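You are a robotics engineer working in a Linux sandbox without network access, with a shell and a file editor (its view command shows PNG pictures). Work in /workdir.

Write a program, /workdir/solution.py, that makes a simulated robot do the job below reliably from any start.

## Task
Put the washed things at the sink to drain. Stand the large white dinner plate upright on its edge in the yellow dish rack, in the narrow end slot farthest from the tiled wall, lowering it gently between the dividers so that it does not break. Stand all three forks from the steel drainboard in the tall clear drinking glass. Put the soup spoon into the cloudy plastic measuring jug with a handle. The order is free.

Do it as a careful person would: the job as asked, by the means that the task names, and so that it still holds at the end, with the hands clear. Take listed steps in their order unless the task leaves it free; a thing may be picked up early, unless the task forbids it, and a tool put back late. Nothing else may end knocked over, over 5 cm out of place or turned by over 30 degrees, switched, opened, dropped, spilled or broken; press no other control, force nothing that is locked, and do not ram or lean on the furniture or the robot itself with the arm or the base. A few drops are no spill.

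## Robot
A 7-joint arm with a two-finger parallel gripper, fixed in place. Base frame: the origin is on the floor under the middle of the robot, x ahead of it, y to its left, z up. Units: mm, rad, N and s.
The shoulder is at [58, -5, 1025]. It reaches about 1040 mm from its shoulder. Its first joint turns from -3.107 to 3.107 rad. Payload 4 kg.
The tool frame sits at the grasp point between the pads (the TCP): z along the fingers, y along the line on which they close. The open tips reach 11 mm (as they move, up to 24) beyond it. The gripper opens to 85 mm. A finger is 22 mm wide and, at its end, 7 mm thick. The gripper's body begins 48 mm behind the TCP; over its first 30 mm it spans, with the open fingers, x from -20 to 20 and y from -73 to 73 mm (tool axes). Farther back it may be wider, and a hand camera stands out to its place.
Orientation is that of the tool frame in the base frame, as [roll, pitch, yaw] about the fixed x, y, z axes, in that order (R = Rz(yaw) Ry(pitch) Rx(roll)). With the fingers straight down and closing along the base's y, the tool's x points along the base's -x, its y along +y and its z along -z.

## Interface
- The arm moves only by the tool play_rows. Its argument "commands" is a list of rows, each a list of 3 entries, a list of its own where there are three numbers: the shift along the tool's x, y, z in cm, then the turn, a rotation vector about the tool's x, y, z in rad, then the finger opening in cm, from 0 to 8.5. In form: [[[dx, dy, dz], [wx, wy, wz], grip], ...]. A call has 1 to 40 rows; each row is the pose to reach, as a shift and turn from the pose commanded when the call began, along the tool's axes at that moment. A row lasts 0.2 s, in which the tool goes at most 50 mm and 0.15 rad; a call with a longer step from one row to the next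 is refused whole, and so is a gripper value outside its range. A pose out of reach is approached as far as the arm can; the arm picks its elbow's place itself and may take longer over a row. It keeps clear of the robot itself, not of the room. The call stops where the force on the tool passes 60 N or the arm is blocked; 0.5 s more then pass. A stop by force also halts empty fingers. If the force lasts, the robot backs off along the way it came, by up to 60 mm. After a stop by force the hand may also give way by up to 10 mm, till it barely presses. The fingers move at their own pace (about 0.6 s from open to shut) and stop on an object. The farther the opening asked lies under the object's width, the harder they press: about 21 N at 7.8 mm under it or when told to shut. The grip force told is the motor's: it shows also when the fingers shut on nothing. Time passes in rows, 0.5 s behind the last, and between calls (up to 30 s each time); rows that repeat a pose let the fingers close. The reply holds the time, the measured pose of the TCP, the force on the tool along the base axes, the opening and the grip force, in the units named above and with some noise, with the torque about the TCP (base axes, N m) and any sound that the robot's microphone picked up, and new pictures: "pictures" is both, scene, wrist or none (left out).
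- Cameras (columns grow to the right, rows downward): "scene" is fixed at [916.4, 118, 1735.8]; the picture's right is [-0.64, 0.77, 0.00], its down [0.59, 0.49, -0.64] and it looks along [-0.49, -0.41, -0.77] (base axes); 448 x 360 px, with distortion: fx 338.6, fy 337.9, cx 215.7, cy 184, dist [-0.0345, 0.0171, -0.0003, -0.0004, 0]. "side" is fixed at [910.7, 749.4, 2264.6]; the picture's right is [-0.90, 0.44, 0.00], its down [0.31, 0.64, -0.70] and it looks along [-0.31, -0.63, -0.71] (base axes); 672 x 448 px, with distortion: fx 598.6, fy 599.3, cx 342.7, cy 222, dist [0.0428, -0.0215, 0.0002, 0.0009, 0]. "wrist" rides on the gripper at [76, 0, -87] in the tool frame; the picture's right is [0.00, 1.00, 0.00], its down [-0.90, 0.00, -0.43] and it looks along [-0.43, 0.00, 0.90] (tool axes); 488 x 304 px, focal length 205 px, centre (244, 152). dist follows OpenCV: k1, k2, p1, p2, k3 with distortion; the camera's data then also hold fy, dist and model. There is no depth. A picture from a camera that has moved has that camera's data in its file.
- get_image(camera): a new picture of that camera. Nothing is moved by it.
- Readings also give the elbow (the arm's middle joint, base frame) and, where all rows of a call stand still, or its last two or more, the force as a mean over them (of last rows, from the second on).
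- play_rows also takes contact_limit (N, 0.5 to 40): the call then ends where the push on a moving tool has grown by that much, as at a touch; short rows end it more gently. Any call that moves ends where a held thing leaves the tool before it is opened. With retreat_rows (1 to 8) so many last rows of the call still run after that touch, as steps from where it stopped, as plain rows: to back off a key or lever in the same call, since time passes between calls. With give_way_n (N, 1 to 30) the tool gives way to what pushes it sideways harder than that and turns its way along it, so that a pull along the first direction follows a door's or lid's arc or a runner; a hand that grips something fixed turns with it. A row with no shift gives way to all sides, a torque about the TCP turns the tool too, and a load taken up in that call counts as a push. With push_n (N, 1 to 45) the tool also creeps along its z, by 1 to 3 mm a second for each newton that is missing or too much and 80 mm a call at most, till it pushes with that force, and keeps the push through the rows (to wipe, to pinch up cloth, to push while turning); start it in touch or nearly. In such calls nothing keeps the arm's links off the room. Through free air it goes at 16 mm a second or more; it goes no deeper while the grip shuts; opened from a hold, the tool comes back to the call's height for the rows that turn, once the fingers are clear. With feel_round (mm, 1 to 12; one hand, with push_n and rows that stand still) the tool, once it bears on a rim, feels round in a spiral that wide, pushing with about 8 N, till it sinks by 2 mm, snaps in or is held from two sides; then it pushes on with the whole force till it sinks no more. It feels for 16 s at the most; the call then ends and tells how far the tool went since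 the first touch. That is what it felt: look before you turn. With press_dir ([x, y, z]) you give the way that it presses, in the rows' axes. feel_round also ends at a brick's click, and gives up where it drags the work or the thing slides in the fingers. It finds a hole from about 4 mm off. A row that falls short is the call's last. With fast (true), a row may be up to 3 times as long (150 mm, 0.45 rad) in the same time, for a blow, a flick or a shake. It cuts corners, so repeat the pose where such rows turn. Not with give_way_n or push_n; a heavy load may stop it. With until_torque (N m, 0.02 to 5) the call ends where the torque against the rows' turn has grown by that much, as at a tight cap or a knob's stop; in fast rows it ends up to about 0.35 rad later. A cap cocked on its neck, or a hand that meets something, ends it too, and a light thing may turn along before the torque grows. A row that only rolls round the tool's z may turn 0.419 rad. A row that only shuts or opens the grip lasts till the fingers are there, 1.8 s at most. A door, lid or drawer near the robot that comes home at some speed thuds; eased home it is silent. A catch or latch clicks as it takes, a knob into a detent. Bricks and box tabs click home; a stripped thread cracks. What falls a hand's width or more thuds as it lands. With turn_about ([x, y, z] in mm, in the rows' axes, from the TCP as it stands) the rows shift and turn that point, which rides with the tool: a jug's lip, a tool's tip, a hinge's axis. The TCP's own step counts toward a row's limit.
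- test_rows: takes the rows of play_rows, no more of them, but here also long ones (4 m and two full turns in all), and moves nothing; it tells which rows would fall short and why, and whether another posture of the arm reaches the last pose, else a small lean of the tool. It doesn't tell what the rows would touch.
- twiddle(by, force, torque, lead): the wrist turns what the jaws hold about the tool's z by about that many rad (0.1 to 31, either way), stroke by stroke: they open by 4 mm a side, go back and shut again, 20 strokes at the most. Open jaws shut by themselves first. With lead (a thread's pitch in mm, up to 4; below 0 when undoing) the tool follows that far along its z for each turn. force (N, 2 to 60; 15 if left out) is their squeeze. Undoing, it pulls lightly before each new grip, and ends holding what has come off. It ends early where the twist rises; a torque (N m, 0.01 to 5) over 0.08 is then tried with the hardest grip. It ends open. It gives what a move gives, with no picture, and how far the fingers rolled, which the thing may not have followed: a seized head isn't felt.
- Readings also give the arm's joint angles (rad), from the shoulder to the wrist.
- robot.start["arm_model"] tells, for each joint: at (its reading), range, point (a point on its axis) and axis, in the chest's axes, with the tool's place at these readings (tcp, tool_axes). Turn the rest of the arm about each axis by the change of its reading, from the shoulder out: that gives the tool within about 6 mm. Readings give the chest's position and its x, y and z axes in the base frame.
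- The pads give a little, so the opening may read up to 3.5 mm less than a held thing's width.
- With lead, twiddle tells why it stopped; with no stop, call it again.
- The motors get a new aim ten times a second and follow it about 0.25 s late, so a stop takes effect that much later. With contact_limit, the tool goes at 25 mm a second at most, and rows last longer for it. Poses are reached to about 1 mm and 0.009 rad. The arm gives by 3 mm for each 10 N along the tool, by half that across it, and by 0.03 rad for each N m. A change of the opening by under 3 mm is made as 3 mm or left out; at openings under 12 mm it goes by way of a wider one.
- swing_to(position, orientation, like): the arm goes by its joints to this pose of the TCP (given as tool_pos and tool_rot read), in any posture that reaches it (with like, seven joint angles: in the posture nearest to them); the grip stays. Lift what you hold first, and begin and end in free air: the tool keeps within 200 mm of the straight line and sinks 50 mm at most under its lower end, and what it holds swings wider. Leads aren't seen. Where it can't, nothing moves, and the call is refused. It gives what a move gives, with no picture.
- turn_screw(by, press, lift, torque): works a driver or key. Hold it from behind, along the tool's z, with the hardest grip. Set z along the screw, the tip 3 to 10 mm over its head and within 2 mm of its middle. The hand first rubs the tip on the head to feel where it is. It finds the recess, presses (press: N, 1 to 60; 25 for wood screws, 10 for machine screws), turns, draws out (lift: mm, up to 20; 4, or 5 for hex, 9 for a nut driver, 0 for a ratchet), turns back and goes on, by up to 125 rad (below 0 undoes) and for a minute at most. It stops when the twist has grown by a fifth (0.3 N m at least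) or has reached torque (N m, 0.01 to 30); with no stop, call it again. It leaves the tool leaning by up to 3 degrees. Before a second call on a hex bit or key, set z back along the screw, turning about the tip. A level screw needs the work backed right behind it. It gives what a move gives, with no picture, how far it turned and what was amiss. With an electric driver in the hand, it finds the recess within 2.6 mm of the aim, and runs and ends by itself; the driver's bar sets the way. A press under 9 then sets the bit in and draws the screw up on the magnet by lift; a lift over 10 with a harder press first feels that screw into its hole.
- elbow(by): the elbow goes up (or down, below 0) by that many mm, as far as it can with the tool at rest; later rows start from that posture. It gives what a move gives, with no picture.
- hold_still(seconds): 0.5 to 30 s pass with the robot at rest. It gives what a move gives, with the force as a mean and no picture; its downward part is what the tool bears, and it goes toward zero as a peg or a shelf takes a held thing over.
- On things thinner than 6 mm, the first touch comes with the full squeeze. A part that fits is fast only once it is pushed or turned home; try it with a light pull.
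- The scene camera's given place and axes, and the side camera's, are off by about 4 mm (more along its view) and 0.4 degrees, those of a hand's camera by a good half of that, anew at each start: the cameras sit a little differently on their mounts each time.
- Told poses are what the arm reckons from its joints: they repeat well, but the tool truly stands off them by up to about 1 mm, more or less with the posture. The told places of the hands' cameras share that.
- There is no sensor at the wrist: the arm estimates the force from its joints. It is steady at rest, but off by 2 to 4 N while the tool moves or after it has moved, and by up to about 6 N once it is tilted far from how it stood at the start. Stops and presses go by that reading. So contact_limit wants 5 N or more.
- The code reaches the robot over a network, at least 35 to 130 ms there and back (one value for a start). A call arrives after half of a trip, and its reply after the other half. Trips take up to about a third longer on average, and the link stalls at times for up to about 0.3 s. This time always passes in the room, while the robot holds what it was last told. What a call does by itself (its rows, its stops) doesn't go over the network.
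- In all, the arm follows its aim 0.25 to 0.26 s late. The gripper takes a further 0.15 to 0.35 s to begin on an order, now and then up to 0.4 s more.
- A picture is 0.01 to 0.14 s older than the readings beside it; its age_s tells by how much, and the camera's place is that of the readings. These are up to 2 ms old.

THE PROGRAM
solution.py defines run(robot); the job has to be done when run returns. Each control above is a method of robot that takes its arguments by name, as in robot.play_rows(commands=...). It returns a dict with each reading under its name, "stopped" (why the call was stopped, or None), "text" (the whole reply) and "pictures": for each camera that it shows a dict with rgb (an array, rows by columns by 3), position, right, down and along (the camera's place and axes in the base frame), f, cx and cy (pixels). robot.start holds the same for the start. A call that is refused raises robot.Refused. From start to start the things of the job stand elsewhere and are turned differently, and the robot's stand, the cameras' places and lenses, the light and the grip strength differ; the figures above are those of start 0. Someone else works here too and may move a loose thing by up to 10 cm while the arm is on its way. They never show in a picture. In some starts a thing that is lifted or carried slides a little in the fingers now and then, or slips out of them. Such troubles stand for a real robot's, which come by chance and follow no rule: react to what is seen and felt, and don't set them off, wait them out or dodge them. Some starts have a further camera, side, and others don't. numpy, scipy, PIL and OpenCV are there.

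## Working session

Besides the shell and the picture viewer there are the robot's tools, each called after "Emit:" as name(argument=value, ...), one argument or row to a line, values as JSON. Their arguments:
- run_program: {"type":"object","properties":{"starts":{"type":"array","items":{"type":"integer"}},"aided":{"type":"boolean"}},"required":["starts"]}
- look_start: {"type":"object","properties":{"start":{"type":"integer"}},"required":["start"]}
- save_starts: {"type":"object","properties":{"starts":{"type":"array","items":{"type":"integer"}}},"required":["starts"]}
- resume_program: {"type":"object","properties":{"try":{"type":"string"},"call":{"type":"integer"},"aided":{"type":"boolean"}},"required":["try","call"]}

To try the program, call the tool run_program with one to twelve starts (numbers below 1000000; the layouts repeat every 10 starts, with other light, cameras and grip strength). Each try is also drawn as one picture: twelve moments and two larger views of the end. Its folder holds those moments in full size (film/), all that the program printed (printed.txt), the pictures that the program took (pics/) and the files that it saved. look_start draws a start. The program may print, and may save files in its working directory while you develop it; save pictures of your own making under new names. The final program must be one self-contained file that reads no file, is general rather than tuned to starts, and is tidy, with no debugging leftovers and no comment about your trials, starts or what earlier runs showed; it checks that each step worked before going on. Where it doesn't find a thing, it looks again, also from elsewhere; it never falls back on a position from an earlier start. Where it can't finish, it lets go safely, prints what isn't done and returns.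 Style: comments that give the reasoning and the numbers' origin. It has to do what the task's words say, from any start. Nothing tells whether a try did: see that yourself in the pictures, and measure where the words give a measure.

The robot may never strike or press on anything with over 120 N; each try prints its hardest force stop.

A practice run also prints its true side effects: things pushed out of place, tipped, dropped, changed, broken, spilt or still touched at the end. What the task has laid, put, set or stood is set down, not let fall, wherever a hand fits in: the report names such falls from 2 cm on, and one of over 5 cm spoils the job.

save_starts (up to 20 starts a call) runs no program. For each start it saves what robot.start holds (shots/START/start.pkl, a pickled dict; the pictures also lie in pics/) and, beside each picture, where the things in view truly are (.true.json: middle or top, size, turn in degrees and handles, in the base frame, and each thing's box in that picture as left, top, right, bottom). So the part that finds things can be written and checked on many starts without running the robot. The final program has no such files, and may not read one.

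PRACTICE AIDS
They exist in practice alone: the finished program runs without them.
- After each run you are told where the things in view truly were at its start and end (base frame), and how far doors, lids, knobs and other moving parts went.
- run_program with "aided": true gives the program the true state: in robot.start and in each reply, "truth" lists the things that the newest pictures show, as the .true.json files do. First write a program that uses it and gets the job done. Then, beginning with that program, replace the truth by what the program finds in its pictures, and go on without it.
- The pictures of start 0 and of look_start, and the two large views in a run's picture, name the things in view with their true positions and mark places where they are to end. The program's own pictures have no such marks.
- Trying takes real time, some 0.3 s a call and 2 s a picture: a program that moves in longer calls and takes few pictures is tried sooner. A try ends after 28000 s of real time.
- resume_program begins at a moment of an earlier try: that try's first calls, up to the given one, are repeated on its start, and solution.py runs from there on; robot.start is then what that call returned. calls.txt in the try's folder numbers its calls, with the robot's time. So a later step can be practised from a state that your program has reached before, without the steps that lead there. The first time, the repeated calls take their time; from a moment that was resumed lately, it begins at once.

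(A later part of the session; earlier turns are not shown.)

```bash
cd /workdir && cat src/80_job.py
```

```text
# --------------------------------------------------------------------------
# The job
# --------------------------------------------------------------------------

# A way to get at a piece; onward is the posture that is to follow it.
Pick = namedtuple("Pick", "piece grip way onward cost")


class Job:
    """What is known of the scene, and the steps of the work.

    Wherever there is a choice, the options are ranked by cost; one unit is about as bad as
    a swing of 2 rad. A step that fails raises Trouble, and is begun again after a new look."""

    def __init__(self, robot):
        self.arm = Arm(robot, first_rack(robot))
        self.planner = self.arm.planner
        self.random = np.random.default_rng(1)
        self.rack, self.plate = np.eye(4), None     # their poses
        self.vessels = {}       # the pose of each
        self.astray = set()     # the vessels that a picture has failed to show at their poses
        self.pieces = []        # the cutlery that lies on the board; empty: it has to be surveyed
        self.stowed = {GLASS: 0, JUG: 0}
        self.leaning = {}       # the heading toward which the handles lean in each vessel
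        self.held = None        # the thing in the fingers, placed in the tool's frame
        self.board = 0.0        # the height at which the pads last felt the board
        self.way = None         # the poses of the tool that were last planned
        self.back = []          # the poses through which the hand gets back into free air
        self.eyes = []          # the places from which it has looked
        self.failures = 0       # troubles and drags since the last success

    # ---- knowing where things are

    def mark(self, filled=False):
        """Enter the loose things among the planner's obstacles; filled: as if both vessels held something."""
        obstacles = self.planner.obstacles = fittings(self.rack)
        for vessel, where in self.vessels.items():
            obstacles[vessel.name] = [drum(where, vessel.mouth + 4, 0, vessel.height)]
            if vessel is JUG:
                handle = place(where, JUG_HANDLE)
                obstacles[vessel.name] += [rod(a, b, 12) for a, b in zip(handle, handle[1:])]
            if filled or self.stowed[vessel]:
                obstacles["handles in " + vessel.name] = [
                    drum(where, vessel.mouth + 25, vessel.height, vessel.height + 50)]
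        for piece in self.pieces:
            ends = place(piece.where, [(-88, 0, 2), (20, 0, 5), (48, 0, 0), (80, 0, 0)])
            obstacles[id(piece)] = [rod(*ends[:2], 10), rod(*ends[2:], piece.kind.stations[:, 1].max())]
        if self.plate is not None:
            obstacles["plate"] = [drum(self.plate, PLATE_RADIUS, -PLATE_DEPTH, 0)]

    def look(self):
        """Take a picture, with an eye to the vessels. In full view they score 0.24 and more,
        and the place that one has been moved from mostly under 0.15."""
        view = self.arm.look()
        for vessel in itertools.starmap(Thing, self.vessels.items()):
            plain = self.unveiled([view], vessel.kind is GLASS)
            if shown(*plain, vessel) > 0.6 and refit_vessel(plain, vessel)[1] < 0.17:
                self.astray.add(vessel.kind)
        return view

    def peer(self, spots, height=0, wanted=(1,), onward=None):
        """Go where the camera best shows things of this height at the spots, each as much
        as it is wanted, and take a picture. A place just looked from is a poor choice."""
        count, spots = 700, np.reshape(spots, (-1, 3))
        aims = spots[self.random.choice(len(spots), count, p=wanted / np.sum(wanted))] + height / 2 * Z
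        heading, spin, far, up, aside = self.random.uniform(
            (0, 0, 50, 290, -0.6), (2 * math.pi, 2 * math.pi, 260, 440, 0.6), (count, 5)).T
        eyes = aims * (1, 1, 0) + far[:, None] * level(heading) + up[:, None] * Z
        # The aim goes into the upper part of the picture, which the fingers leave free.
        gaze = pose(CAMERA[:3, 3], turns(X, aside) @ axes((-0.2, 0, 0.98), X))
        tools = pose(eyes, axes(aims - eyes, level(spin))) @ inverse(gaze)
        gain = sight(tools, spots, height, bool(self.held)) @ wanted
        costs = 8 * (1 - gain / gain.max())
        for eye in self.eyes[-4:]:
            costs += np.maximum(150 - np.linalg.norm(eyes - eye, axis=1), 0) / 40
        if not self.carry(tools[gain > 0, None], costs[gain > 0], onward):
            raise Trouble("the arm finds no place to look from")
        view = self.look()
        self.eyes.append(view.eye)
        return view

    def unveiled(self, views, jug=True):
        """The views without what the jug and the held thing cover."""
        balls = carried(self.vessels[JUG], vessel_balls(JUG)) if jug and JUG in self.vessels else np.zeros((0, 4))
        return [view.without(balls, carried(view.tool, self.arm.load)) for view in views]

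    def look_at_rack(self):
        """Find the rack and the plate that lies on it, to 2 mm.

        The first look also sets the hand camera's mount and the frame of reckoning."""
        arm, views = self.arm, []
        arm.grip(85)
        spots = place(self.rack, grid((-120, 230), (-200, 130), 40, RACK_TOP).reshape(-1, 3))
        for _ in range(3):
            views += [self.peer(spots, 0, np.ones(len(spots))) for _ in range(2)]
            if self.plate is None:
                arm.mount = arm.mount + find_mount(views)
                views = [arm.view(view.picture, view.gap) for view in views]
            (rack, rack_seen), (plate, plate_seen) = refit_rack(views, self.rack), find_plate(views)
            if rack_seen > 0.25 and plate_seen > 0.5:
                if self.plate is None:
                    arm.reframe(arm.to_base @ rack)
                    self.plate = inverse(rack) @ plate.where
                else:
                    self.rack, self.plate = rack, plate.where
                return self.mark()
        raise Trouble("the plate is not to be seen lying on the rack")

    def locate(self, vessel, guess, onward=None):
        """Make sure of a vessel's place: fresh pictures have to bear out a guess.

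        The glass mostly scores 0.4 and more. Chance gives up to 0.33 in one picture and less
        in several, so each further look lowers the bar."""
        views = []
        for looks in range(1, 7):
            views += self.unveiled([self.peer(guess[:3, 3], vessel.height, onward=onward)], vessel is GLASS)
            found, score = refit_vessel(views, Thing(vessel, guess))
            if score > 0.38 - 0.02 * looks:
                self.vessels[vessel] = found.where
                self.astray.discard(vessel)
                return self.mark()
            guess = find_vessel(views, vessel)[0].where
        raise Trouble(f"the {vessel.name} is not to be seen")

    def missing(self, vessel):
        """How many of a vessel's pieces are neither in it nor seen lying."""
        return WANTED[vessel] - self.stowed[vessel] - sum(piece.kind.vessel is vessel for piece in self.pieces)

    def survey(self):
        """Find all that is on the drainboard. Eight pictures show each part of it about three
        times; while a piece is missing, more are taken."""
        self.arm.grip(85)
        spots = grid((BOARD_X[0] + 40, BOARD_X[1] - 30), (BOARD_Y[0] + 20, BOARD_Y[1] - 40), 35).reshape(-1, 3)
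        views, wanted = [], np.ones(len(spots))
        for count in (8, 4, 4):
            for height in (GLASS.height, 0) * (count // 2):
                views.append(self.peer(spots, height, wanted))
                wanted *= 1 - 0.35 * sum(sight(views[-1].tool[None], spots, z, False)[0] for z in (0, GLASS.height))
            self.locate(JUG, find_vessel(views, JUG)[0].where)
            plain = self.unveiled(views)
            self.pieces = find_pieces(plain)
            # The strong edges of cutlery could pass for the glass's faint ones.
            plain = [view.without(*map(covering, self.pieces)) for view in plain]
            self.locate(GLASS, find_vessel(plain, GLASS)[0].where)
            if all(self.missing(vessel) <= 0 for vessel in WANTED):
                break

    # ---- moving and holding

    def hazard(self, thing, tools):
        """How badly a piece held like this would come down if it slipped out at these poses of the
        tool: 0 well within the bare board, 1 by its edge or on the wrong vessel, 2 off the board."""
        if thing is None:
            return np.zeros(len(tools))
        middles = (tools @ thing.where)[:, :3, 3]
        wrong = self.vessels[GLASS if thing.kind.vessel is JUG else JUG]
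        bare = over_board(middles, 60) & (np.linalg.norm(middles[:, :2] - wrong[:2, 3], axis=1) > 70)
        return np.where(over_board(middles, 15), 1 - bare, 2)

    def carry(self, ways, costs, onward=None):
        """Swing to the beginning of the handiest way, which is then self.way, at the least
        hazard to what is held. Returns whether that worked."""
        self.back, costs = [], costs + self.hazard(self.held, ways[:, 0]) ** 3
        for hazard in range(3 if self.held else 1):
            number = self.arm.reach(ways, costs, lambda tools: self.hazard(self.held, tools) <= hazard, onward)
            self.check_grip()
            if number is not None:
                self.way = ways[number]
                return True
        return False

    def descend(self, ways, costs=0.0, onward=None):
        """Go down the handiest of these ways, to 25 mm over its end at the board."""
        if not len(ways) or not self.carry(ways, costs, onward):
            raise Trouble("the arm finds no way down to the board")
        self.look()
        if self.astray:
            vessel = self.astray.pop()
            self.locate(vessel, self.vessels[vessel])
            raise Trouble(f"the {vessel.name} was not where it had been")
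        self.back = self.way[[6, 0]]
        self.move(self.way[6], contact_limit=8)

    def move(self, *goals, **options):
        """A straight move that has to arrive."""
        arrived = self.arm.line(*goals, **options)
        self.check_grip()
        if not arrived:
            raise Trouble(f"a move ended early ({self.arm.reply['stopped'] or 'out of reach'})")

    def hold(self, thing):
        """Note what is in the fingers, so that ways are planned with it."""
        self.held = thing
        self.arm.load = np.zeros((0, 4)) if thing is None else carried(
            thing.where, plate_balls() if thing.kind is PLATE else cutlery_balls(thing.kind))

    def check_grip(self):
        """Nothing here is thinner than 2.4 mm, so shut fingers have lost their load."""
        if self.held and self.arm.gap < 1:
            name = self.held.kind.name
            self.hold(None)
            raise Trouble(f"the {name} has slipped out of the fingers")

    def check_seat(self):
        """See how the held thing sits in the fingers (it scores 0.4 and more). Returns how far it has slid."""
        self.check_grip()
        seen, score = refit_held(self.look(), self.held)
        if score < 0.28:
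            raise Trouble(f"the {self.held.kind.name} does not sit in the fingers as it should")
        before = self.arm.load
        self.hold(seen)
        return np.linalg.norm(self.arm.load - before, axis=1).max()

    def feel_board(self, tool):
        """Lower the pads until they touch the board, then ease off by a millimetre."""
        arm = self.arm
        self.move(shifted(tool, (self.board + 6) * Z), contact_limit=8)
        if arm.line(shifted(tool, (self.board - 6) * Z), step=1, contact_limit=5):
            raise Trouble("the fingers do not find the board")
        height = arm.tool[2, 3] - tool[2, 3]
        if height > self.board + 4:
            raise Trouble("the fingers have landed on something")
        self.board = height
        self.move(shifted(tool, (height + 1) * Z))

    # ---- planning for cutlery

    def free_descents(self, piece, grip, shift=(0, 0, 0)):
        """The ways down to a grip on a piece (or beside it by shift) that are free for the
        hand and, if the fingers are to close on it, for the piece on the way up."""
        planner, skip, balls = self.planner, (id(piece),), hand_balls(grip.opening)
        ways = descents(shifted(piece.where @ grip.tool, shift), planner.chain.points[1])
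        ways = ways[planner.hand_room(ways, balls[PAD_BALLS:], skip).min(1) > 4]
        ways = ways[planner.swing_room(ways[:, 0], balls) > 16]
        free = planner.hand_room(ways, balls[:PAD_BALLS], skip + ("counter",)).min(1) > 2
        if grip.opening:
            load = carried(inverse(grip.tool), cutlery_balls(piece.kind))
            room = planner.hand_room(ways, load, skip + ("counter",))
            free &= room.min(1) > np.minimum(4, room[:, -1] - 1)
        return ways[free]

    def descent_cost(self, piece, grip, way):
        """The cost of a way down to a piece for not being plainly upright, and for the hazard of a lift along it."""
        slant = np.linalg.norm(way[0, :2, 3] - way[6, :2, 3]) / 300 + apart(way[0], way[6])[1]
        return slant + bool(grip.opening) * (self.hazard(Thing(piece.kind, inverse(grip.tool)), way) ** 3).mean()

    def picks(self, piece, grips, pull=None):
        """Picks of a piece that the arm can follow, with the best of these grips that have any.
        With pull, their ways go on by that shift and from there up again."""
        tools = piece.where @ np.array([grip.tool for grip in grips])[:, None]
        if pull is not None:
            tools = pose(np.outer((0, 0.5, 1), pull)) @ tools
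        numbers = self.planner.sieve(tools, min(grip.opening for grip in grips), (id(piece),))
        grips = sorted((grips[k] for k in numbers), key=lambda grip: grip.cost)
        for first in range(0, len(grips), 8):
            options = [(grip, way) for grip in grips[first:first + 8] for way in self.free_descents(piece, grip)]
            if pull is not None:
                options = [(grip, np.concatenate([way, [shifted(way[-1], pull / 2)], up[::-1]]))
                           for grip, way in options for up in self.free_descents(piece, grip, pull)]
            if options:
                number, q, cost = self.planner.postures(np.array([way for _, way in options]), hand_balls(30))
                cost += 0.5 * travel(self.arm.joints, q[:, 0])
                extra = [grip.cost + self.descent_cost(piece, grip, way) for grip, way in options]
                if len(number):
                    return [Pick(piece, *options[k], q[n, 0], cost[n] + extra[k]) for n, k in enumerate(number)]
        return []

    def insertions(self, thing):
        """Ways of the tool that put a held piece into its vessel, and their costs.
        Each ends with the hand's way back."""
        vessel, balls = thing.kind.vessel, hand_balls(30)
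        centre, inside = self.vessels[vessel][:3, 3], min(self.stowed[vessel], 2)
        skip = ("handles in " + vessel.name,)
        ways, costs = [], []
        for turn in np.radians(np.arange(-60, 61, 15) if inside else np.arange(0, 360, 15)):
< truncated lines 276-375 >
...piece out of a place where the hand cannot close on it. Pressed with 10 N, it lies
        flat, clings to the pads and slides on the steel. The next survey shows how far it came."""
        arm = self.arm
        tool = self.come_down(pick).where @ pick.grip.tool
        self.move(shifted(tool, 10 * Z), contact_limit=8)
        if arm.line(shifted(tool, (self.board - 5 - lowest_corner(tool, 0)) * Z), step=1, contact_limit=5):
            raise Trouble(f"the fingers do not find the {pick.piece.kind.name}")
        ahead, *up = pick.way[[9, 10, -1]] @ inverse(pick.way[7]) @ arm.aim
        self.move(arm.aim, ahead, step=8, push_n=10, press_dir=(-arm.aim[2, :3]).tolist())
        self.back, self.pieces = up, []
        self.move(*up, step=10)

    def lay_down(self):
        """Lay the held piece on a free part of the board where it is easy to take again."""
        arm, kind = self.arm, self.held.kind
        tool, opening = inverse(self.held.where), arm.gap + 10
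        grip = Grip(shifted(tool, max(0, -lowest_corner(tool, opening)) * Z), opening, 0)
        x, y, heading = self.random.uniform((300, -200, 0), (600, 200, 2 * math.pi), (1500, 3)).T
        wheres = pose(np.column_stack([x, y, 0 * x]), turns(Z, heading))
        rooms = self.planner.hand_room(wheres, cutlery_balls(kind), ("counter",))
        fine = np.nonzero((rooms > 20) & over_board(place(wheres, [100 * X, -100 * X]), 20).all(-1))[0]
        fine = fine[self.planner.sieve(wheres[fine, None] @ grip.tool, opening)][:50]
        spots = [Thing(kind, where) for where in wheres[fine]]
        again = self.stowing_picks(spots)
        ways, costs = [], []
        for spot, room in zip(spots, rooms[fine]):
            ease = min((pick.cost for pick in again if pick.piece is spot), default=20) + max(70 - room, 0) / 25
            for way in self.free_descents(spot, grip):
                ways.append(way)
                costs.append(ease + self.descent_cost(spot, grip, way))
        self.descend(np.array(ways), np.array(costs))
        way = self.way
        # The first touch, of the piece or of the pads, ends the way down.
        arm.line(shifted(way[7], (self.board + 1) * Z), step=2, contact_limit=5)
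        self.pieces.append(Thing(kind, way[7] @ inverse(grip.tool)))
        arm.grip(opening)
        self.hold(None)
        self.move(way[6], way[0])
        self.mark()

    def enter(self):
        """Bring the held piece half way into its vessel. Returns the whole way."""
        arm, kind = self.arm, self.held.kind
        self.check_seat()
        q, cost = self.onward(self.held)
        onward = q[np.argmin(cost + travel(arm.joints, q))] if len(q) else None
        self.locate(kind.vessel, self.vessels[kind.vessel], onward)
        for _ in range(3):
            seat = self.held.where
            if not self.carry(*self.insertions(self.held)):
                raise Trouble(f"the arm cannot bring the {kind.name} into the {kind.vessel.name}")
            if self.check_seat() < 8:
                break
        path = self.way @ seat      # that of the piece, which stays as it is when the seat changes
        self.back = self.way[1::-1]
        self.move(*path[:2] @ inverse(self.held.where), step=10)
        self.check_seat()
        way = path @ inverse(self.held.where)
        self.back = way[2::-1]
        self.move(way[1], way[2], contact_limit=6)
        return way

    def stow(self):
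        """Stand the held piece in its vessel."""
        arm, vessel = self.arm, self.held.kind.vessel
        way = self.enter()
        # Only from here does the camera show the vessel again. It mostly scores over 0.22
        # and an empty place mostly less; in doubt it is looked for anew.
        views = self.unveiled([arm.look()], jug=False)
        if fit(views, Thing(vessel, self.vessels[vessel]), (1, 1, 0, 0, 0, 0), 9)[1] < 0.22:
            self.move(way[1], way[0], step=10)
            way = self.enter()
        try:
            self.move(shifted(way[3], 20 * Z), contact_limit=6)
            arm.line(way[3], step=1.5, contact_limit=5)     # the tip may touch down earlier
            arm.grip(30)
            self.hold(None)
        finally:
            if not self.held:
                self.stowed[vessel] += 1
                self.leaning[vessel] = math.atan2(way[3, 1, 2], way[3, 0, 2])
        self.back = [way[4], shifted(way[4], 50 * Z)]
        self.move(*self.back, step=10)
        self.mark()

    def advance(self, pieces):
        """Stow one of these pieces, or else bring one to a better place. Returns False if none can be got at."""
        if picks := self.stowing_picks(pieces):
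            self.take(self.choose(picks))
            self.stow()
            self.failures = 0
        elif picks := [pick for piece in pieces for pick in self.picks(piece, shifting_grips(piece.kind))]:
            self.take(self.choose(picks))
            self.lay_down()
        elif picks := [pick for piece in pieces for pick in self.dragging_picks(piece)]:
            self.drag(self.choose(picks))
            self.failures += 1
        return bool(picks)

    def clear_board(self):
        """One step with the cutlery. Returns True once a survey finds none lying."""
        if self.plate is None:
            self.look_at_rack()
        if self.held:
            self.lay_down()
            self.pieces = []
        if not self.pieces:
            self.survey()
            if not self.pieces:
                if any(self.missing(vessel) > 0 for vessel in WANTED):
                    self.failures += 3      # a whole survey has already looked from many sides
                    raise Trouble("a piece of cutlery is not to be seen")
                return True
        # Handles that stand out of the vessels bar ways to what lies behind them. So that comes
        # first and the spoon last, unless troubles hint that it is what hems a fork in.
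        forks = [piece for piece in self.pieces if piece.kind.vessel is GLASS]
        groups = [self.urgent(), forks] if self.failures < 4 else []
        if not any(self.advance(pieces) for pieces in groups + [self.pieces]):
            raise Trouble("the hand cannot get at the cutlery that is left")
        return False

    # ---- the plate

    def plate_ways(self):
        """Ways of the tool from beside the plate's rim to its place in the slot, and their costs."""
        flat = inverse(self.rack) @ pose(self.plate[:3, 3], axes(self.plate[:3, 2], self.rack[:3, 0]))
        ways, costs = [], []
        # Held steeper than the rim slopes, the lower finger's linkage can clear the hoops.
        # The best side is that over the aisle's front end, where the slot is.
        for azimuth, steeper in itertools.product(range(0, 360, 6), (6, 10, 14, 19, 25)):
            cost = steeper / 5 + abs(azimuth - 234) / 6
            azimuth, pitch = math.radians(azimuth), RIM_SLOPE + math.radians(steeper)
            grip = shifted(flat @ plate_grip(azimuth, pitch), 3 * Z)
            back = grip @ pose(-42 * Z)
            inward = self.rack @ np.concatenate([[shifted(back, 110 * Z), back], between(back, grip, 3),
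                                                 [shifted(grip, 55 * Z)]])
            if self.planner.hand_room(inward, hand_balls(PLATE_OPENING), ("plate",)).min() < 3:
                continue
            load = carried(inverse(plate_grip(azimuth, RIM_SLOPE)), plate_balls())
            heading = azimuth - math.pi
            for x, y in ((90, -170), (40, -180), (40, -110)):
                stages = np.array([(heading, pitch, *grip[:2, 3]), (heading, math.pi / 2, x, y),
                                   (-math.pi / 2, math.pi / 2, x, y),
                                   (-math.pi / 2, math.pi / 2 + RIM_SLOPE, 0, SLOT_BACK - 25)])
                steps = np.concatenate([np.linspace(a, b, 7)[1:] for a, b in zip(stages, stages[1:])])
                turning = self.rack @ np.array([hanging(*step, load) for step in steps])
                if self.planner.hand_room(turning, np.vstack([hand_balls(5), load]), ("plate",)).min() > 15:
                    down = shifted(turning[-1], -(RACK_TOP + 25 - RACK_FLOOR) * Z)
                    ways.append(np.concatenate([inward[[0, 1, 4, 5]], turning, [down]]))
                    costs.append(cost + min(self.failures, 3) * self.random.random())
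        return np.reshape(ways, (-1, 23, 4, 4)), np.array(costs)

    def take_plate(self):
        """Close the fingers on the plate's rim. Returns the way on from there."""
        arm, plate = self.arm, Thing(PLATE, self.plate)
        arm.grip(PLATE_OPENING)
        if not self.carry(*self.plate_ways()):
            raise Trouble("the arm finds no way to take the plate")
        way = self.way
        self.back = way[1::-1]
        for stage, step in ((1, 20), (2, 3)):
            plate, score = fit([arm.look()], plate, (1.5, 1.5, 1.5, 0.01, 0.01, 0), 5)
            shift = plate.where[:3, 3] - self.plate[:3, 3]
            if score < 0.45 or np.linalg.norm(shift) > 8:
                raise Trouble("the plate is no longer where it was")
            self.move(shifted(way[stage], shift), step=step, contact_limit=8)
        arm.grip(0)
        if not 2 < arm.gap < 12:
            raise Trouble("the fingers have not closed on the plate's rim")
        self.hold(Thing(PLATE, inverse(plate_grip(0, RIM_SLOPE))))
        self.planner.obstacles.pop("plate")
        return np.concatenate([[arm.aim], way[3:-1]])

    def lower_plate(self):
        """Set the plate down in the slot that it hangs over, with its back at the hoops."""
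        arm = self.arm
        now = inverse(self.rack) @ arm.aim @ self.held.where
        upright = Rot.align_vectors([-Y], [now[:3, 2]])[0].as_matrix() @ now[:3, :3]

        def tool(clear, height):
            """The plate clear mm from the hoops behind it and height over the rack's floor."""
            middle = (0, SLOT_BACK - PLATE_DEPTH - clear, RACK_FLOOR + PLATE_RADIUS + height)
            return self.rack @ pose(middle, upright) @ inverse(self.held.where)

        # The slot is 16 mm wider than the plate. If that meets a hoop, it tries to either side.
        for clear in (8, 3, 13):
            self.move(tool(clear, RACK_TOP + 10), step=8, rest=3)
            self.back = [arm.aim]
            if arm.line(tool(clear, 14), contact_limit=7):
                break
            self.check_grip()
        else:
            raise Trouble("the plate does not go into the slot")
        self.move(tool(2, 14), step=2, rest=3)
        # The floor takes over the plate's 5 N of weight.
        hanging_force = arm.force[2]
        for height in range(12, -20, -2):
            self.move(tool(2, height), step=1, rest=3)
            if arm.force[2] > hanging_force + 3:
                return
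        raise Trouble("the plate does not reach the rack's floor")

    def rack_plate(self):
        """Stand the plate in the end slot. Returns True once it is seen standing there."""
        arm = self.arm
        self.look_at_rack()
        way = self.take_plate()
        try:
            self.move(shifted(way[0], 15 * Z), step=3, rest=0)
            self.move(way[1], step=8)
            self.check_seat()
            self.back = []
            self.move(*way[2:], step=15)
            self.check_seat()
            self.lower_plate()
        except Trouble:
            if self.held:       # it goes back the way it came, to where it lay
                self.withdraw()
                nearest = np.argmin([sum(np.multiply(apart(tool, arm.aim), (1, 200))) for tool in way])
                arm.line(*way[max(nearest, 1):0:-1], step=15)
                arm.line(way[0], step=2, contact_limit=7)
                arm.grip(PLATE_OPENING)
                self.hold(None)
                self.back = self.way[1::-1]
            raise
        # Let go, it leans back over the hoops by 14 degrees, until its foot meets those in
        # front. It follows the rear finger there, so the hand opens little by little.
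        hinge = self.rack @ pose((0, SLOT_BACK, HOOP_TOP))
        placed = hinge @ pose(turn=turns(X, -0.22)) @ inverse(hinge) @ arm.tool @ self.held.where
        for opening in range(13, 86, 8):
            arm.grip(opening)
        self.hold(None)
        self.plate = placed
        self.mark()
        self.back = [arm.aim @ pose(-130 * Z)]
        self.move(*self.back, step=10)
        views = [arm.look()]
        for _ in range(3):
            plate, score = fit(views, Thing(PLATE, placed), (5, 5, 3, 0.035, 0.035, 0), 7)
            own = inverse(self.rack) @ plate.where
            # Between the hoops it can lean by 16 degrees at the most.
            if score > 0.4 and own[1, 2] < -0.93 and HOOP_Y[0] < own[1, 3] < HOOP_Y[1] and own[2, 3] < 150:
                return True
            views.append(self.peer(placed[:3, 3]))
        raise Trouble("the plate is not seen standing in the slot")

    # ---- the whole

    def withdraw(self):
        """After a trouble, get the hand back into free air the way it came."""
        arm = self.arm
        if self.held is None and arm.opening == 0 and arm.gap > 1:
            arm.grip(arm.gap + 14)
        for goal in self.back:
            if goal[2, 3] > arm.aim[2, 3] + 2:
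                arm.line(goal, contact_limit=15)
        self.back = []

    def persist(self, step, patience):
        """Repeat a step until it is done. Returns False after so many troubles in a row."""
        self.failures = 0
        for _ in range(60):
            try:
                if step():
                    return True
            except Trouble as trouble:
                print(f"Trouble: {trouble}.")
                self.withdraw()
                self.failures += 1
                if self.failures >= patience:
                    break
                if not self.held:
                    self.pieces = []
        return False

    def free_hand(self):
        """Lay down whatever piece is still held."""
        if self.held:
            self.lay_down()
        return True

    def work(self):
        """Do as much of the job as can be done, and tell what is left."""
        undone = []
        cleared = self.persist(self.clear_board, 12)
        for vessel, name in ((GLASS, "forks"), (JUG, "spoon")):
            if not cleared or self.stowed[vessel] < WANTED[vessel]:
                undone.append(f"{self.stowed[vessel]} of {WANTED[vessel]} {name} put into the {vessel.name}")
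        if not (self.persist(self.free_hand, 4) and self.persist(self.rack_plate, 5)):
            undone.append("the plate does not stand in the end slot")
        if self.held:
            undone.append(f"there is no safe way to lay the {self.held.kind.name} down")
        print("Not done: " + "; ".join(undone) if undone else "All done.")


def run(robot):
    try:
        Job(robot).work()
    except Trouble as trouble:
        print(f"Nothing is done: {trouble}.")
```

```bash
cd /workdir && sed -n 274,378p src/80_job.py; cat src/10_sizes.py
```

```text
        ways, costs = [], []
        for turn in np.radians(np.arange(-60, 61, 15) if inside else np.arange(0, 360, 15)):
            heading = turn + self.leaning.get(vessel, 0)
            # A later piece comes to stand on the heads of those before it.
            for lift in 2 + 3 * inside + np.arange(0, 13, 4):
                way = insertion(thing.kind, centre, heading, lift) @ inverse(thing.where)
                way = np.concatenate([way, [shifted(way[-1], 70 * Z - 50 * level(heading))]])
                if (self.planner.hand_room(way, balls, skip).min() > 1
                        and self.planner.hand_room(way, balls, skip + (vessel.name,)).min() > 12):
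                    ways.append(way)
                    costs.append(lift / 8 + 3 * abs(turn) * bool(inside))
                    break
        return np.reshape(ways, (-1, 5, 4, 4)), np.array(costs)

    def onward(self, thing):
        """The postures from which a held piece can go into its vessel, and their costs."""
        ways, costs = self.insertions(thing)
        number, q, cost = self.planner.postures(ways, hand_balls(30))
        return q[:, 0], cost + costs[number]

    def stowing_picks(self, pieces):
        """The picks from which these pieces can go straight into their vessels, without leaving the board."""
        found = []
        for kind in CUTLERY:
            alike = [piece for piece in pieces if piece.kind is kind]
            for grip in stowing_grips(kind) if alike else ():
                held = Thing(kind, inverse(grip.tool))
                q, cost = self.onward(held)
                for pick in (pick for piece in alike if len(q) for pick in self.picks(piece, [grip])):
                    if self.hazard(held, pick.way).max() < 2:
                        costs = cost + travel(pick.onward, q)
                        found.append(pick._replace(onward=q[np.argmin(costs)], cost=pick.cost + costs.min()))
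        return found

    def dragging_picks(self, piece):
        """The ways to drag a piece, at best to where it can be taken from, else toward the arm."""
        planner, found, kind, grips = self.planner, [], piece.kind, presses(piece)
        planner.obstacles.pop(id(piece))
        for turn, far in itertools.product(np.radians(np.arange(0, 360, 30)), (40, 80, 130)):
            pull = far * turns(Z, turn) @ unit(piece.where[:3, 0] * (1, 1, 0))
            path = pose(np.linspace(0, 1, 9)[:, None] * pull) @ piece.where
            room = planner.hand_room(path, cutlery_balls(kind), ("counter",))
            if room.min() > min(3, room[0] - 1) and over_board(place(path[-1], [100 * X, -100 * X]), 10).all():
                if picks := self.picks(piece, grips, pull):
                    after = self.picks(Thing(kind, path[-1]), shifting_grips(kind))
                    ease = min((pick.cost for pick in after), default=12)
                    ease += np.linalg.norm(path[-1, :3, 3] - planner.chain.points[1]) / 60 - min(room[-1], 30) / 15
                    found += [pick._replace(onward=None, cost=pick.cost + ease) for pick in picks]
        self.mark()
        return found

    def urgent(self):
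        """The pieces that can be taken now, but no more once handles stand out of both vessels."""
        self.mark(filled=True)
        barred = [piece for piece in self.pieces if not self.picks(piece, shifting_grips(piece.kind))]
        self.mark()
        return [piece for piece in barred if self.picks(piece, shifting_grips(piece.kind))]

    def choose(self, picks):
        """The cheapest pick. After troubles chance has a say, so that one that fails is not just repeated."""
        return min(picks, key=lambda pick: pick.cost + min(self.failures, 3) * self.random.random())

    # ---- handling cutlery

    def check_place(self, piece, leeway):
        """A lying piece as seen from close by. In full view it scores about 0.65, and under 0.4
        if it is amiss; the bar sinks as the hand and the jug hide more of it."""
        view, = self.unveiled([self.arm.look()])
        share = shown(view, piece)
        if share < 0.2:
            return piece
        seen, score = fit([view], piece, (2, 1, 0, 0, 0, 0.01), 13)
        if score < 0.5 * share / (share + 0.25) or apart(seen.where, piece.where)[0] > leeway:
            raise Trouble(f"the {piece.kind.name} is no longer where it was")
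        return seen

    def come_down(self, pick):
        """Bring the hand to 25 mm over its place at a piece. Returns the piece as seen from there."""
        self.arm.grip(pick.grip.opening)
        self.descend(pick.way[None], onward=pick.onward)
        return self.check_place(pick.piece, 14)

    def take(self, pick):
        """Pick a piece off the board."""
        arm, kind = self.arm, pick.piece.kind
        piece = self.come_down(pick)
        self.feel_board(piece.where @ pick.grip.tool)
        lying = shifted(self.check_place(piece, 6).where, self.board * Z)
        arm.grip(0)
        # The handles are 7 to 19 mm wide.
        if not 5 < arm.gap < pick.grip.opening - 9:
            raise Trouble(f"the fingers have shut to {arm.gap:.0f} mm, which is not the {kind.name}'s width")
        # Closing has drawn the piece into the plane between the pads.
        seat = pick.grip.tool.copy()
        seat[[0, 2], 3] = (inverse(lying) @ arm.tool)[[0, 2], 3]
        self.hold(Thing(kind, inverse(seat)))
        self.pieces = [other for other in self.pieces if other is not pick.piece]
        self.mark()
        self.move(*pick.way[[6, 0]] @ inverse(pick.way[7]) @ arm.aim, step=12)

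    def drag(self, pick):
        """Draw a piece out of a place where the hand cannot close on it. Pressed with 10 N, it lies
        flat, clings to the pads and slides on the steel. The next survey shows how far it came."""
        arm = self.arm
        tool = self.come_down(pick).where @ pick.grip.tool
# --------------------------------------------------------------------------
# Sizes
# --------------------------------------------------------------------------

COUNTER = 850       # its height over the floor

# The rack: a square crate with two rows of hoops as dividers.
RACK_HALF, RACK_WALL, RACK_TOP, RACK_FLOOR = 227.5, 10, 100, 11
HOOP_X, HOOP_PITCH, HOOP_THICK, HOOP_TOP = (47, 157), 52, 8, 79
HOOP_Y = HOOP_PITCH * np.arange(-3.5, 4)
SLOT_BACK = HOOP_Y[1] - HOOP_THICK / 2      # the face of the hoop behind the end slot

# The drainboard, from the rack to the dishwasher and from its lip to the splashback.
BOARD_X, BOARD_Y = (RACK_HALF, 685), (-248, 315)

# The plate's own frame: the middle of its rim's upper edge, z out of the dish.
PLATE_RADIUS, PLATE_DEPTH, PLATE_FOOT = 125, 28, 76
RIM_SLOPE = math.radians(28)
PLATE = namedtuple("Plate", "name")("plate")

Vessel = namedtuple("Vessel", "name foot mouth height floor")
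GLASS = Vessel("glass", 23, 30, 150, 11)
JUG = Vessel("jug", 38, 45, 131, 7)
JUG_HANDLE = [(48, 0, 110), (78, 0, 111), (91, 0, 95), (88, 0, 52), (76, 0, 40), (44, 0, 40)]   # 12 mm thick

# Cutlery as it lies, in its own frame: x toward the head, z up from the board.
# Each station gives x, half the width and the height of the upper face.
Cutlery = namedtuple("Cutlery", "name stations vessel")
FORK = Cutlery("fork", np.array([(-98.5, 3, 2), (-92.5, 9.3, 2.7), (1, 3.5, 14.7), (22, 4.2, 9.5),
                                 (37, 12, 3.4), (50, 12.5, 2.8), (70, 12, 2.5), (98.5, 10.8, 7.5)]), GLASS)
SPOON = Cutlery("spoon", np.array([(-96, 3, 2), (-89, 9.3, 3.3), (6, 3.3, 14.7), (29, 4.5, 9.5),
                                   (39, 14, 8.5), (58, 20, 8.5), (82, 16, 10), (96.5, 4, 11)]), JUG)

# A piece that has slipped out may land face down. It then rests on its neck and its
# tip, with the handle 2 degrees up.
CUTLERY = [FORK, SPOON] + [
    Cutlery("upturned " + name, stations @ [(1, 0, -0.035), (0, 1, 0), (0, 0, -1)] + 17 * Z, vessel)
    for name, stations, vessel in (FORK, SPOON)]

Thing = namedtuple("Thing", "kind where")

# The ways in which cutlery comes to rest. Its arched neck also props it up on one edge,
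# rolled by the angle at which the neck and the corners of both its ends meet the board.
RESTS = [Thing(kind, np.eye(4)) for kind in CUTLERY] + [
    Thing(kind, pose(7 * Z, turns(Y, -0.025) @ turns(X, math.radians(side * roll))) @ pose(-7 * Z))
    for kind, roll in ((FORK, 131), (SPOON, 148)) for side in (-1, 1)]

WANTED = {GLASS: 3, JUG: 1}     # how many pieces belong in each vessel


def profile(kind, x):
    """Half width and height of a piece of cutlery at x."""
    return tuple(np.interp(x, kind.stations[:, 0], kind.stations[:, k]) for k in (1, 2))


def cutlery_balls(kind):
    """Spheres (x, y, z, radius) that cover a piece of cutlery."""
    x = np.linspace(kind.stations[0, 0] + 6, kind.stations[-1, 0] - 6, 12)
    half, top = profile(kind, x)
    return np.column_stack([x, 0 * x, top - 1, np.maximum(half, 7)])


def covering(piece):
    """Those spheres in the frame in which the piece is placed."""
    return carried(piece.where, cutlery_balls(piece.kind))


def vessel_balls(vessel):
    """Spheres that cover a vessel's body."""
    return np.array([(0, 0, z, vessel.mouth + 4) for z in np.linspace(15, vessel.height - 15, 5)])


def plate_balls():
    """Spheres that cover the plate's rim and foot."""
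    ring = level(np.arange(24) * math.pi / 12)
    return np.vstack([np.column_stack([(PLATE_RADIUS - 4) * ring - 4 * Z, np.full(24, 5)]),
                      np.column_stack([PLATE_FOOT * ring[::2] - (PLATE_DEPTH - 5) * Z, np.full(12, 5)])])


def finger_tip(gap):
    """How far the tips reach past the TCP. The fingers swing on links of 57 mm,
    which gives the told 11 mm when open and 24 mm when shut."""
    return 24 + 57.15 * (math.sqrt(1 - (gap / 114.3 - 0.103) ** 2) - 0.9947)


PAD_BALLS, FINGER_BALLS = 12, 32


def hand_balls(gap):
    """Spheres that cover the hand, in the tool's frame; those of the pads come first."""
    tip = finger_tip(gap)
    sides = list(itertools.product((-1, 1), (-1, 1)))
    balls = [(7 * a, b * (gap / 2 + 3.5), tip - back, 4.5) for a, b in sides for back in (4.5, 16, 28)]
    heel, knuckle = np.array([gap / 2 + 20, tip - 46]), np.array([55 + min(gap, 30) / 4, -65 - 0.27 * gap])
    for y, z in [(gap / 2 + 8, tip - 42), heel, (heel + knuckle) / 2, knuckle, (20, -62)]:
        balls += [(8 * a, b * y, z, 10) for a, b in sides]
    balls += [(0, side * 22, z, radius) for side in (-1, 1) for z, radius in ((-68, 22), (-92, 26))]
    balls += [(0, 0, z, 42) for z in range(-125, -300, -35)]
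    balls += [(-44, 0, -102, 25), (56, 0, -113, 14), (84, 0, -100, 26)]     # plug box, strut, camera
    balls += [(60, y, -152, 23) for y in (-26, 0, 26)]                      # the arm's vision module
    return np.array(balls, float)
```

```bash
cd /workdir && cat src/70_ways.py; cat runs/021_start102/log.txt | head -40; ls runs/021_start102 runs/020_start102
```

```text
# --------------------------------------------------------------------------
# Grips and ways
# --------------------------------------------------------------------------

HOVER = 200         # the TCP's height between swings and descents: the pads clear the glass
PLATE_OPENING = 22  # 8 mm to spare on either side of the rim

Grip = namedtuple("Grip", "tool opening cost")      # tool: in the frame of a lying piece


def lowest_corner(tool, opening):
    """The height of the pads' lowest corner."""
    corners = [(x, side * (opening / 2 + 7), finger_tip(opening)) for x in (-11, 11) for side in (-1, 1)]
    return place(tool, corners)[:, 2].min()


def grip_on(kind, x, lean, side=1, roll=0, cost=0.0):
    """A grip across a lying piece at x, with the pads' lowest corners on the board.

    The fingers point toward the head by lean, are turned about the piece by roll (both in
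    degrees) and are open by 7 mm a side. The camera is over the head for side 1 and over
    the handle for side -1."""
    half, top = profile(kind, x)
    lean, opening = math.radians(lean), 2 * half + 14
    turn = axes(X * math.sin(lean) - Z * math.cos(lean), side * X)
    tips = np.array([x + 8 * math.sin(lean), 0, 11 * abs(math.sin(lean))])
    spine = pose((top - 1) * Z)
    tool = (spine @ pose(turn=turns(X, math.radians(roll))) @ inverse(spine)
            @ pose(tips - finger_tip(opening) * turn[:, 2], turn))
    return Grip(shifted(tool, -lowest_corner(tool, opening) * Z), opening, cost)


def stowing_grips(kind):
    """Grips 160 mm from the tip, which can then reach the floor of the glass. The hand
    leans far enough for its camera to show the head, and so how the piece sits."""
    return [grip_on(kind, -60, lean, cost=cost) for lean, cost in ((42, 0), (49, 0.3), (35, 0.4), (28, 1.2))]


def shifting_grips(kind):
    """Grips for laying a piece down elsewhere; best upright and near its middle.

    Rolled, the hand keeps off what stands beside the piece. The pads hold up to 18 degrees
    of that, but only where the piece arches so high that the upper one still covers it."""
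    grips = []
    for x, lean, side, roll in itertools.product((-80, -62, -45, -28, -3, 12), range(-45, 46, 9), (1, -1),
                                                 (0, 8, -8, 15, -15)):
        half, top = profile(kind, x)
        if not roll or (2 * half + 14) * math.sin(math.radians(abs(roll))) < top - 4:
            grips.append(grip_on(kind, x, lean, side, roll, abs(x) / 60 + abs(lean) / 40 + abs(roll) / 5))
    return grips


def on_edge(piece):
    """Which side of a lying piece is raised, 1 or -1; 0 if it lies flat."""
    return round(1.5 * piece.where[2, 1])


def presses(piece):
    """The shut fingers with a level edge of their tips on a piece's back, to drag it.

    It keeps its heading best when pressed over its centre of mass, near x = 0. One that
    stands on edge is pressed on its raised side and tips over best at the handle; there
    the tips' edge has to run across it, or it would slide past."""
    corners = np.array([(x, y, finger_tip(0)) for x in (-11, 11) for y in (-7, 7)])
    grips, raised = [], on_edge(piece)
    for x, heading, lean, spin in itertools.product((-85, -50, 0, 50), np.radians(np.arange(0, 360, 30)),
                                                    np.radians((12, 28, 42)), range(4)):
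        if not raised or abs(level(heading) @ piece.where[:3, 0]) > 0.7:
            turn = axes(level(heading) * math.sin(lean) - Z * math.cos(lean), level(heading + spin * math.pi / 2))
            tips = corners @ turn.T
            edge = tips[np.argsort(tips[:, 2])[:2]].mean(0)
            half, top = profile(piece.kind, x)
            back, = place(piece.where, [(x, raised * half, top)])
            grips.append(Grip(inverse(piece.where) @ pose(back - edge, turn), 0, lean + abs(x + 65 * abs(raised)) / 40))
    return grips


def descents(tool, shoulder):
    """Ways down to a tool pose near the board, of eight poses each; the last 25 mm are upright.

    They run straight down or along the fingers. For places at the end of the arm's reach
    they slant from its side, or begin with the hand leaning toward it."""
    low = shifted(tool, 25 * Z)
    homes = turns(Z, (-0.7, 0, 0.7)) @ unit((shoulder - tool[:3, 3]) * (1, 1, 0))
    tops = [shifted(low, out * (HOVER - low[2, 3]) / out[2]) for out in (Z, -tool[:3, 2], *(Z + 0.7 * homes))]
    tops += [pose(tops[0][:3, 3], turns(np.cross(Z, home), lean) @ tool[:3, :3])
             for home, lean in zip(homes[[0, 1, 1, 2]], (0.6, 0.35, 0.65, 0.6))]
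    return np.array([[top, *between(top, low, 6), tool] for top in tops])


def insertion(kind, centre, heading, lift):
    """Poses of a piece from over its vessel's mouth down to lift above its floor.

    The tip keeps to the near side and the handle leans away from the hand, toward
    heading. So each piece comes to rest on the far rim, clear of the next one's way."""
    vessel, far = kind.vessel, level(heading)
    tip = np.array([kind.stations[-1, 0], 0, kind.stations[-1, 2] - 1])
    near, tilt = (12, 8) if vessel is GLASS else (16, 16)
    poses = []
    for height, share in ((225, 0.3), (vessel.height + 12, 0.4), (vessel.height / 2, 0.8),
                          (vessel.floor + lift, 1)):
        angle = math.radians(share * tilt)
        turn = axes(Z * math.sin(angle) - far * math.cos(angle), -Z)
        poses.append(pose(centre - share * near * far + height * Z - turn @ tip, turn))
    return np.array(poses)


def over_board(points, margin=0):
    """Whether points keep within the board's two open sides, those of the rack and the floor."""
    x, y = points[..., 0], points[..., 1]
    return (x > BOARD_X[0] + margin) & (y > BOARD_Y[0] + margin)


def sight(tools, spots, height, loaded):
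    """How well the hand camera at each tool pose shows a thing of this height at each spot, 0 to 1."""
    cameras = tools @ CAMERA
    eyes, good = cameras[:, None, :3, 3], 1.0
    for z in (0, height):
        own = place(inverse(cameras), spots + z * Z)
        aside, down = np.moveaxis(own[..., :2] / np.maximum(own[..., 2:], 1e-3), -1, 0)
        # The picture spans 1.19 by 0.74 each way, less the thing's width. The fingers fill
        # its lower middle, and a held piece its middle column.
        good = good * ((abs(aside) < 1.0) & (down > -0.58) & (down < np.interp(abs(aside), (0.6, 0.9), (-0.05, 0.3)))
                       & (abs(aside) >= 0.27 * loaded))
    off = eyes - (spots + height / 2 * Z)
    good = good * np.interp(np.linalg.norm(off, axis=-1), (320, 600), (1, 0))
    if height:
        # The glass shows best from 20 to 40 degrees off upright, with the bare board behind it.
        slope = np.hypot(off[..., 0], off[..., 1]) / off[..., 2]
        good = good * np.interp(slope, (0.1, 0.4, 0.85, 1.4), (0.3, 1, 1, 0.2))
        behind = spots + (spots - eyes) * height / (eyes[..., 2:] - height)
        good = good * np.where(over_board(behind, 30) & over_board(spots + off * RACK_TOP / eyes[..., 2:] * X), 1, 0.45)
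    return good


def plate_grip(azimuth, pitch):
    """The tool on the plate's rim, in the plate's frame. It points inward and down by
    pitch, and the TCP lies 11 mm within the edge, half way through the 5 mm thick rim."""
    out = level(azimuth)
    return pose((PLATE_RADIUS - 11) * out - 8.4 * Z,
                axes(-out * math.cos(pitch) - Z * math.sin(pitch), np.cross(out, Z)))


def hanging(heading, pitch, x, y, load):
    """The tool over x, y with its load 25 mm above the rack. Its x axis stays level,
    so that the plate's weight never twists it between the pads."""
    ahead = level(heading)
    turn = axes(ahead * math.cos(pitch) - Z * math.sin(pitch), np.cross(Z, ahead))
    return pose((x, y, RACK_TOP + 25 - (load[:, :3] @ turn[2] - load[:, 3]).min()), turn)


[1 t390] tool z [-0.1   0.18 -0.98] x [-0.87 -0.5  -0.  ]
[1 t390] DRAG fork [508. -18.] 112deg at x -43 lean 129 roll -13 slant 0.0[-37. -15.] cost 1.3
[5 t408]      TRUE fork [ 288. -152.  105.] yaw -62 tilt 80 z [  7. 203.]
[5 t408]      TRUE fork [496. -37.   7.] yaw 119 tilt 131 z [-10.  24.]
[5 t408]      TRUE spoon [ 474. -193.    7.] yaw 0 tilt 0 z [ 0. 15.]
[5 t408]      TRUE glass [ 294. -163.   75.] yaw -103 tilt 0 z [  0. 150.]
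[5 t408]      TRUE jug [284. 260.  65.] yaw -91 tilt 0 z [  0. 130.]
[5 t408]      TRUE plate [109. -28.  95.] yaw 0 tilt 2 z [ 76. 114.]
[7 t415]   check_place  0.08 fork [514. -26.   3.] err [18.1 11.1 -4.5] -5.0deg
[7 t415] !! drag: the fork is no longer where it was
[7 t415] Traceback (most recent call last):
  File "solution.py", line 1962, in run
    job=JOB[0]=Job(robot); job.stowed[GLASS]=2; job.leaning[GLASS]=math.radians(163+135+180); job.vessels[GLASS]=pose((294,-163,0)); job.mark(); resumed(job)
                                                                                                                                                 ~~~~~~~^^^^^
  File "solution.py", line 1975, in resumed
    def resumed(job): topple(job,None,90)
                      ~~~~~~^^^^^^^^^^^^^
  File "solution.py", line 1974, in topple
    job.drag(pick); job.peer(piece.where[:3,3]); print('\n'.join(l for l in LOG if 'fork' in l or 'STOP' in l))
    ~~~~~~~~^^^^^^
  File "solution.py", line 1930, in wrapped
    try: return f(job,*a)
                ~^^^^^^^^
  File "solution.py", line 1541, in drag
    tool = self.come_down(pick).where @ pick.grip.tool
           ~~~~~~~~~~~~~~^^^^^^
  File "solution.py", line 1517, in come_down
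    return self.check_place(pick.piece, 14)
           ~~~~~~~~~~~~~~~~^^^^^^^^^^^^^^^^
  File "solution.py", line 1510, in check_place
    raise Trouble(f"the {piece.kind.name} is no longer where it was")
<run_path>.Trouble: the fork is no longer where it was

[7 t415] END pictures 2
runs/020_start102:
calls.txt
film
film.png
pics
printed.txt
solution.py

runs/021_start102:
calls.txt
film
film.png
log.txt
pics
printed.txt
shots.pkl
solution.py
```

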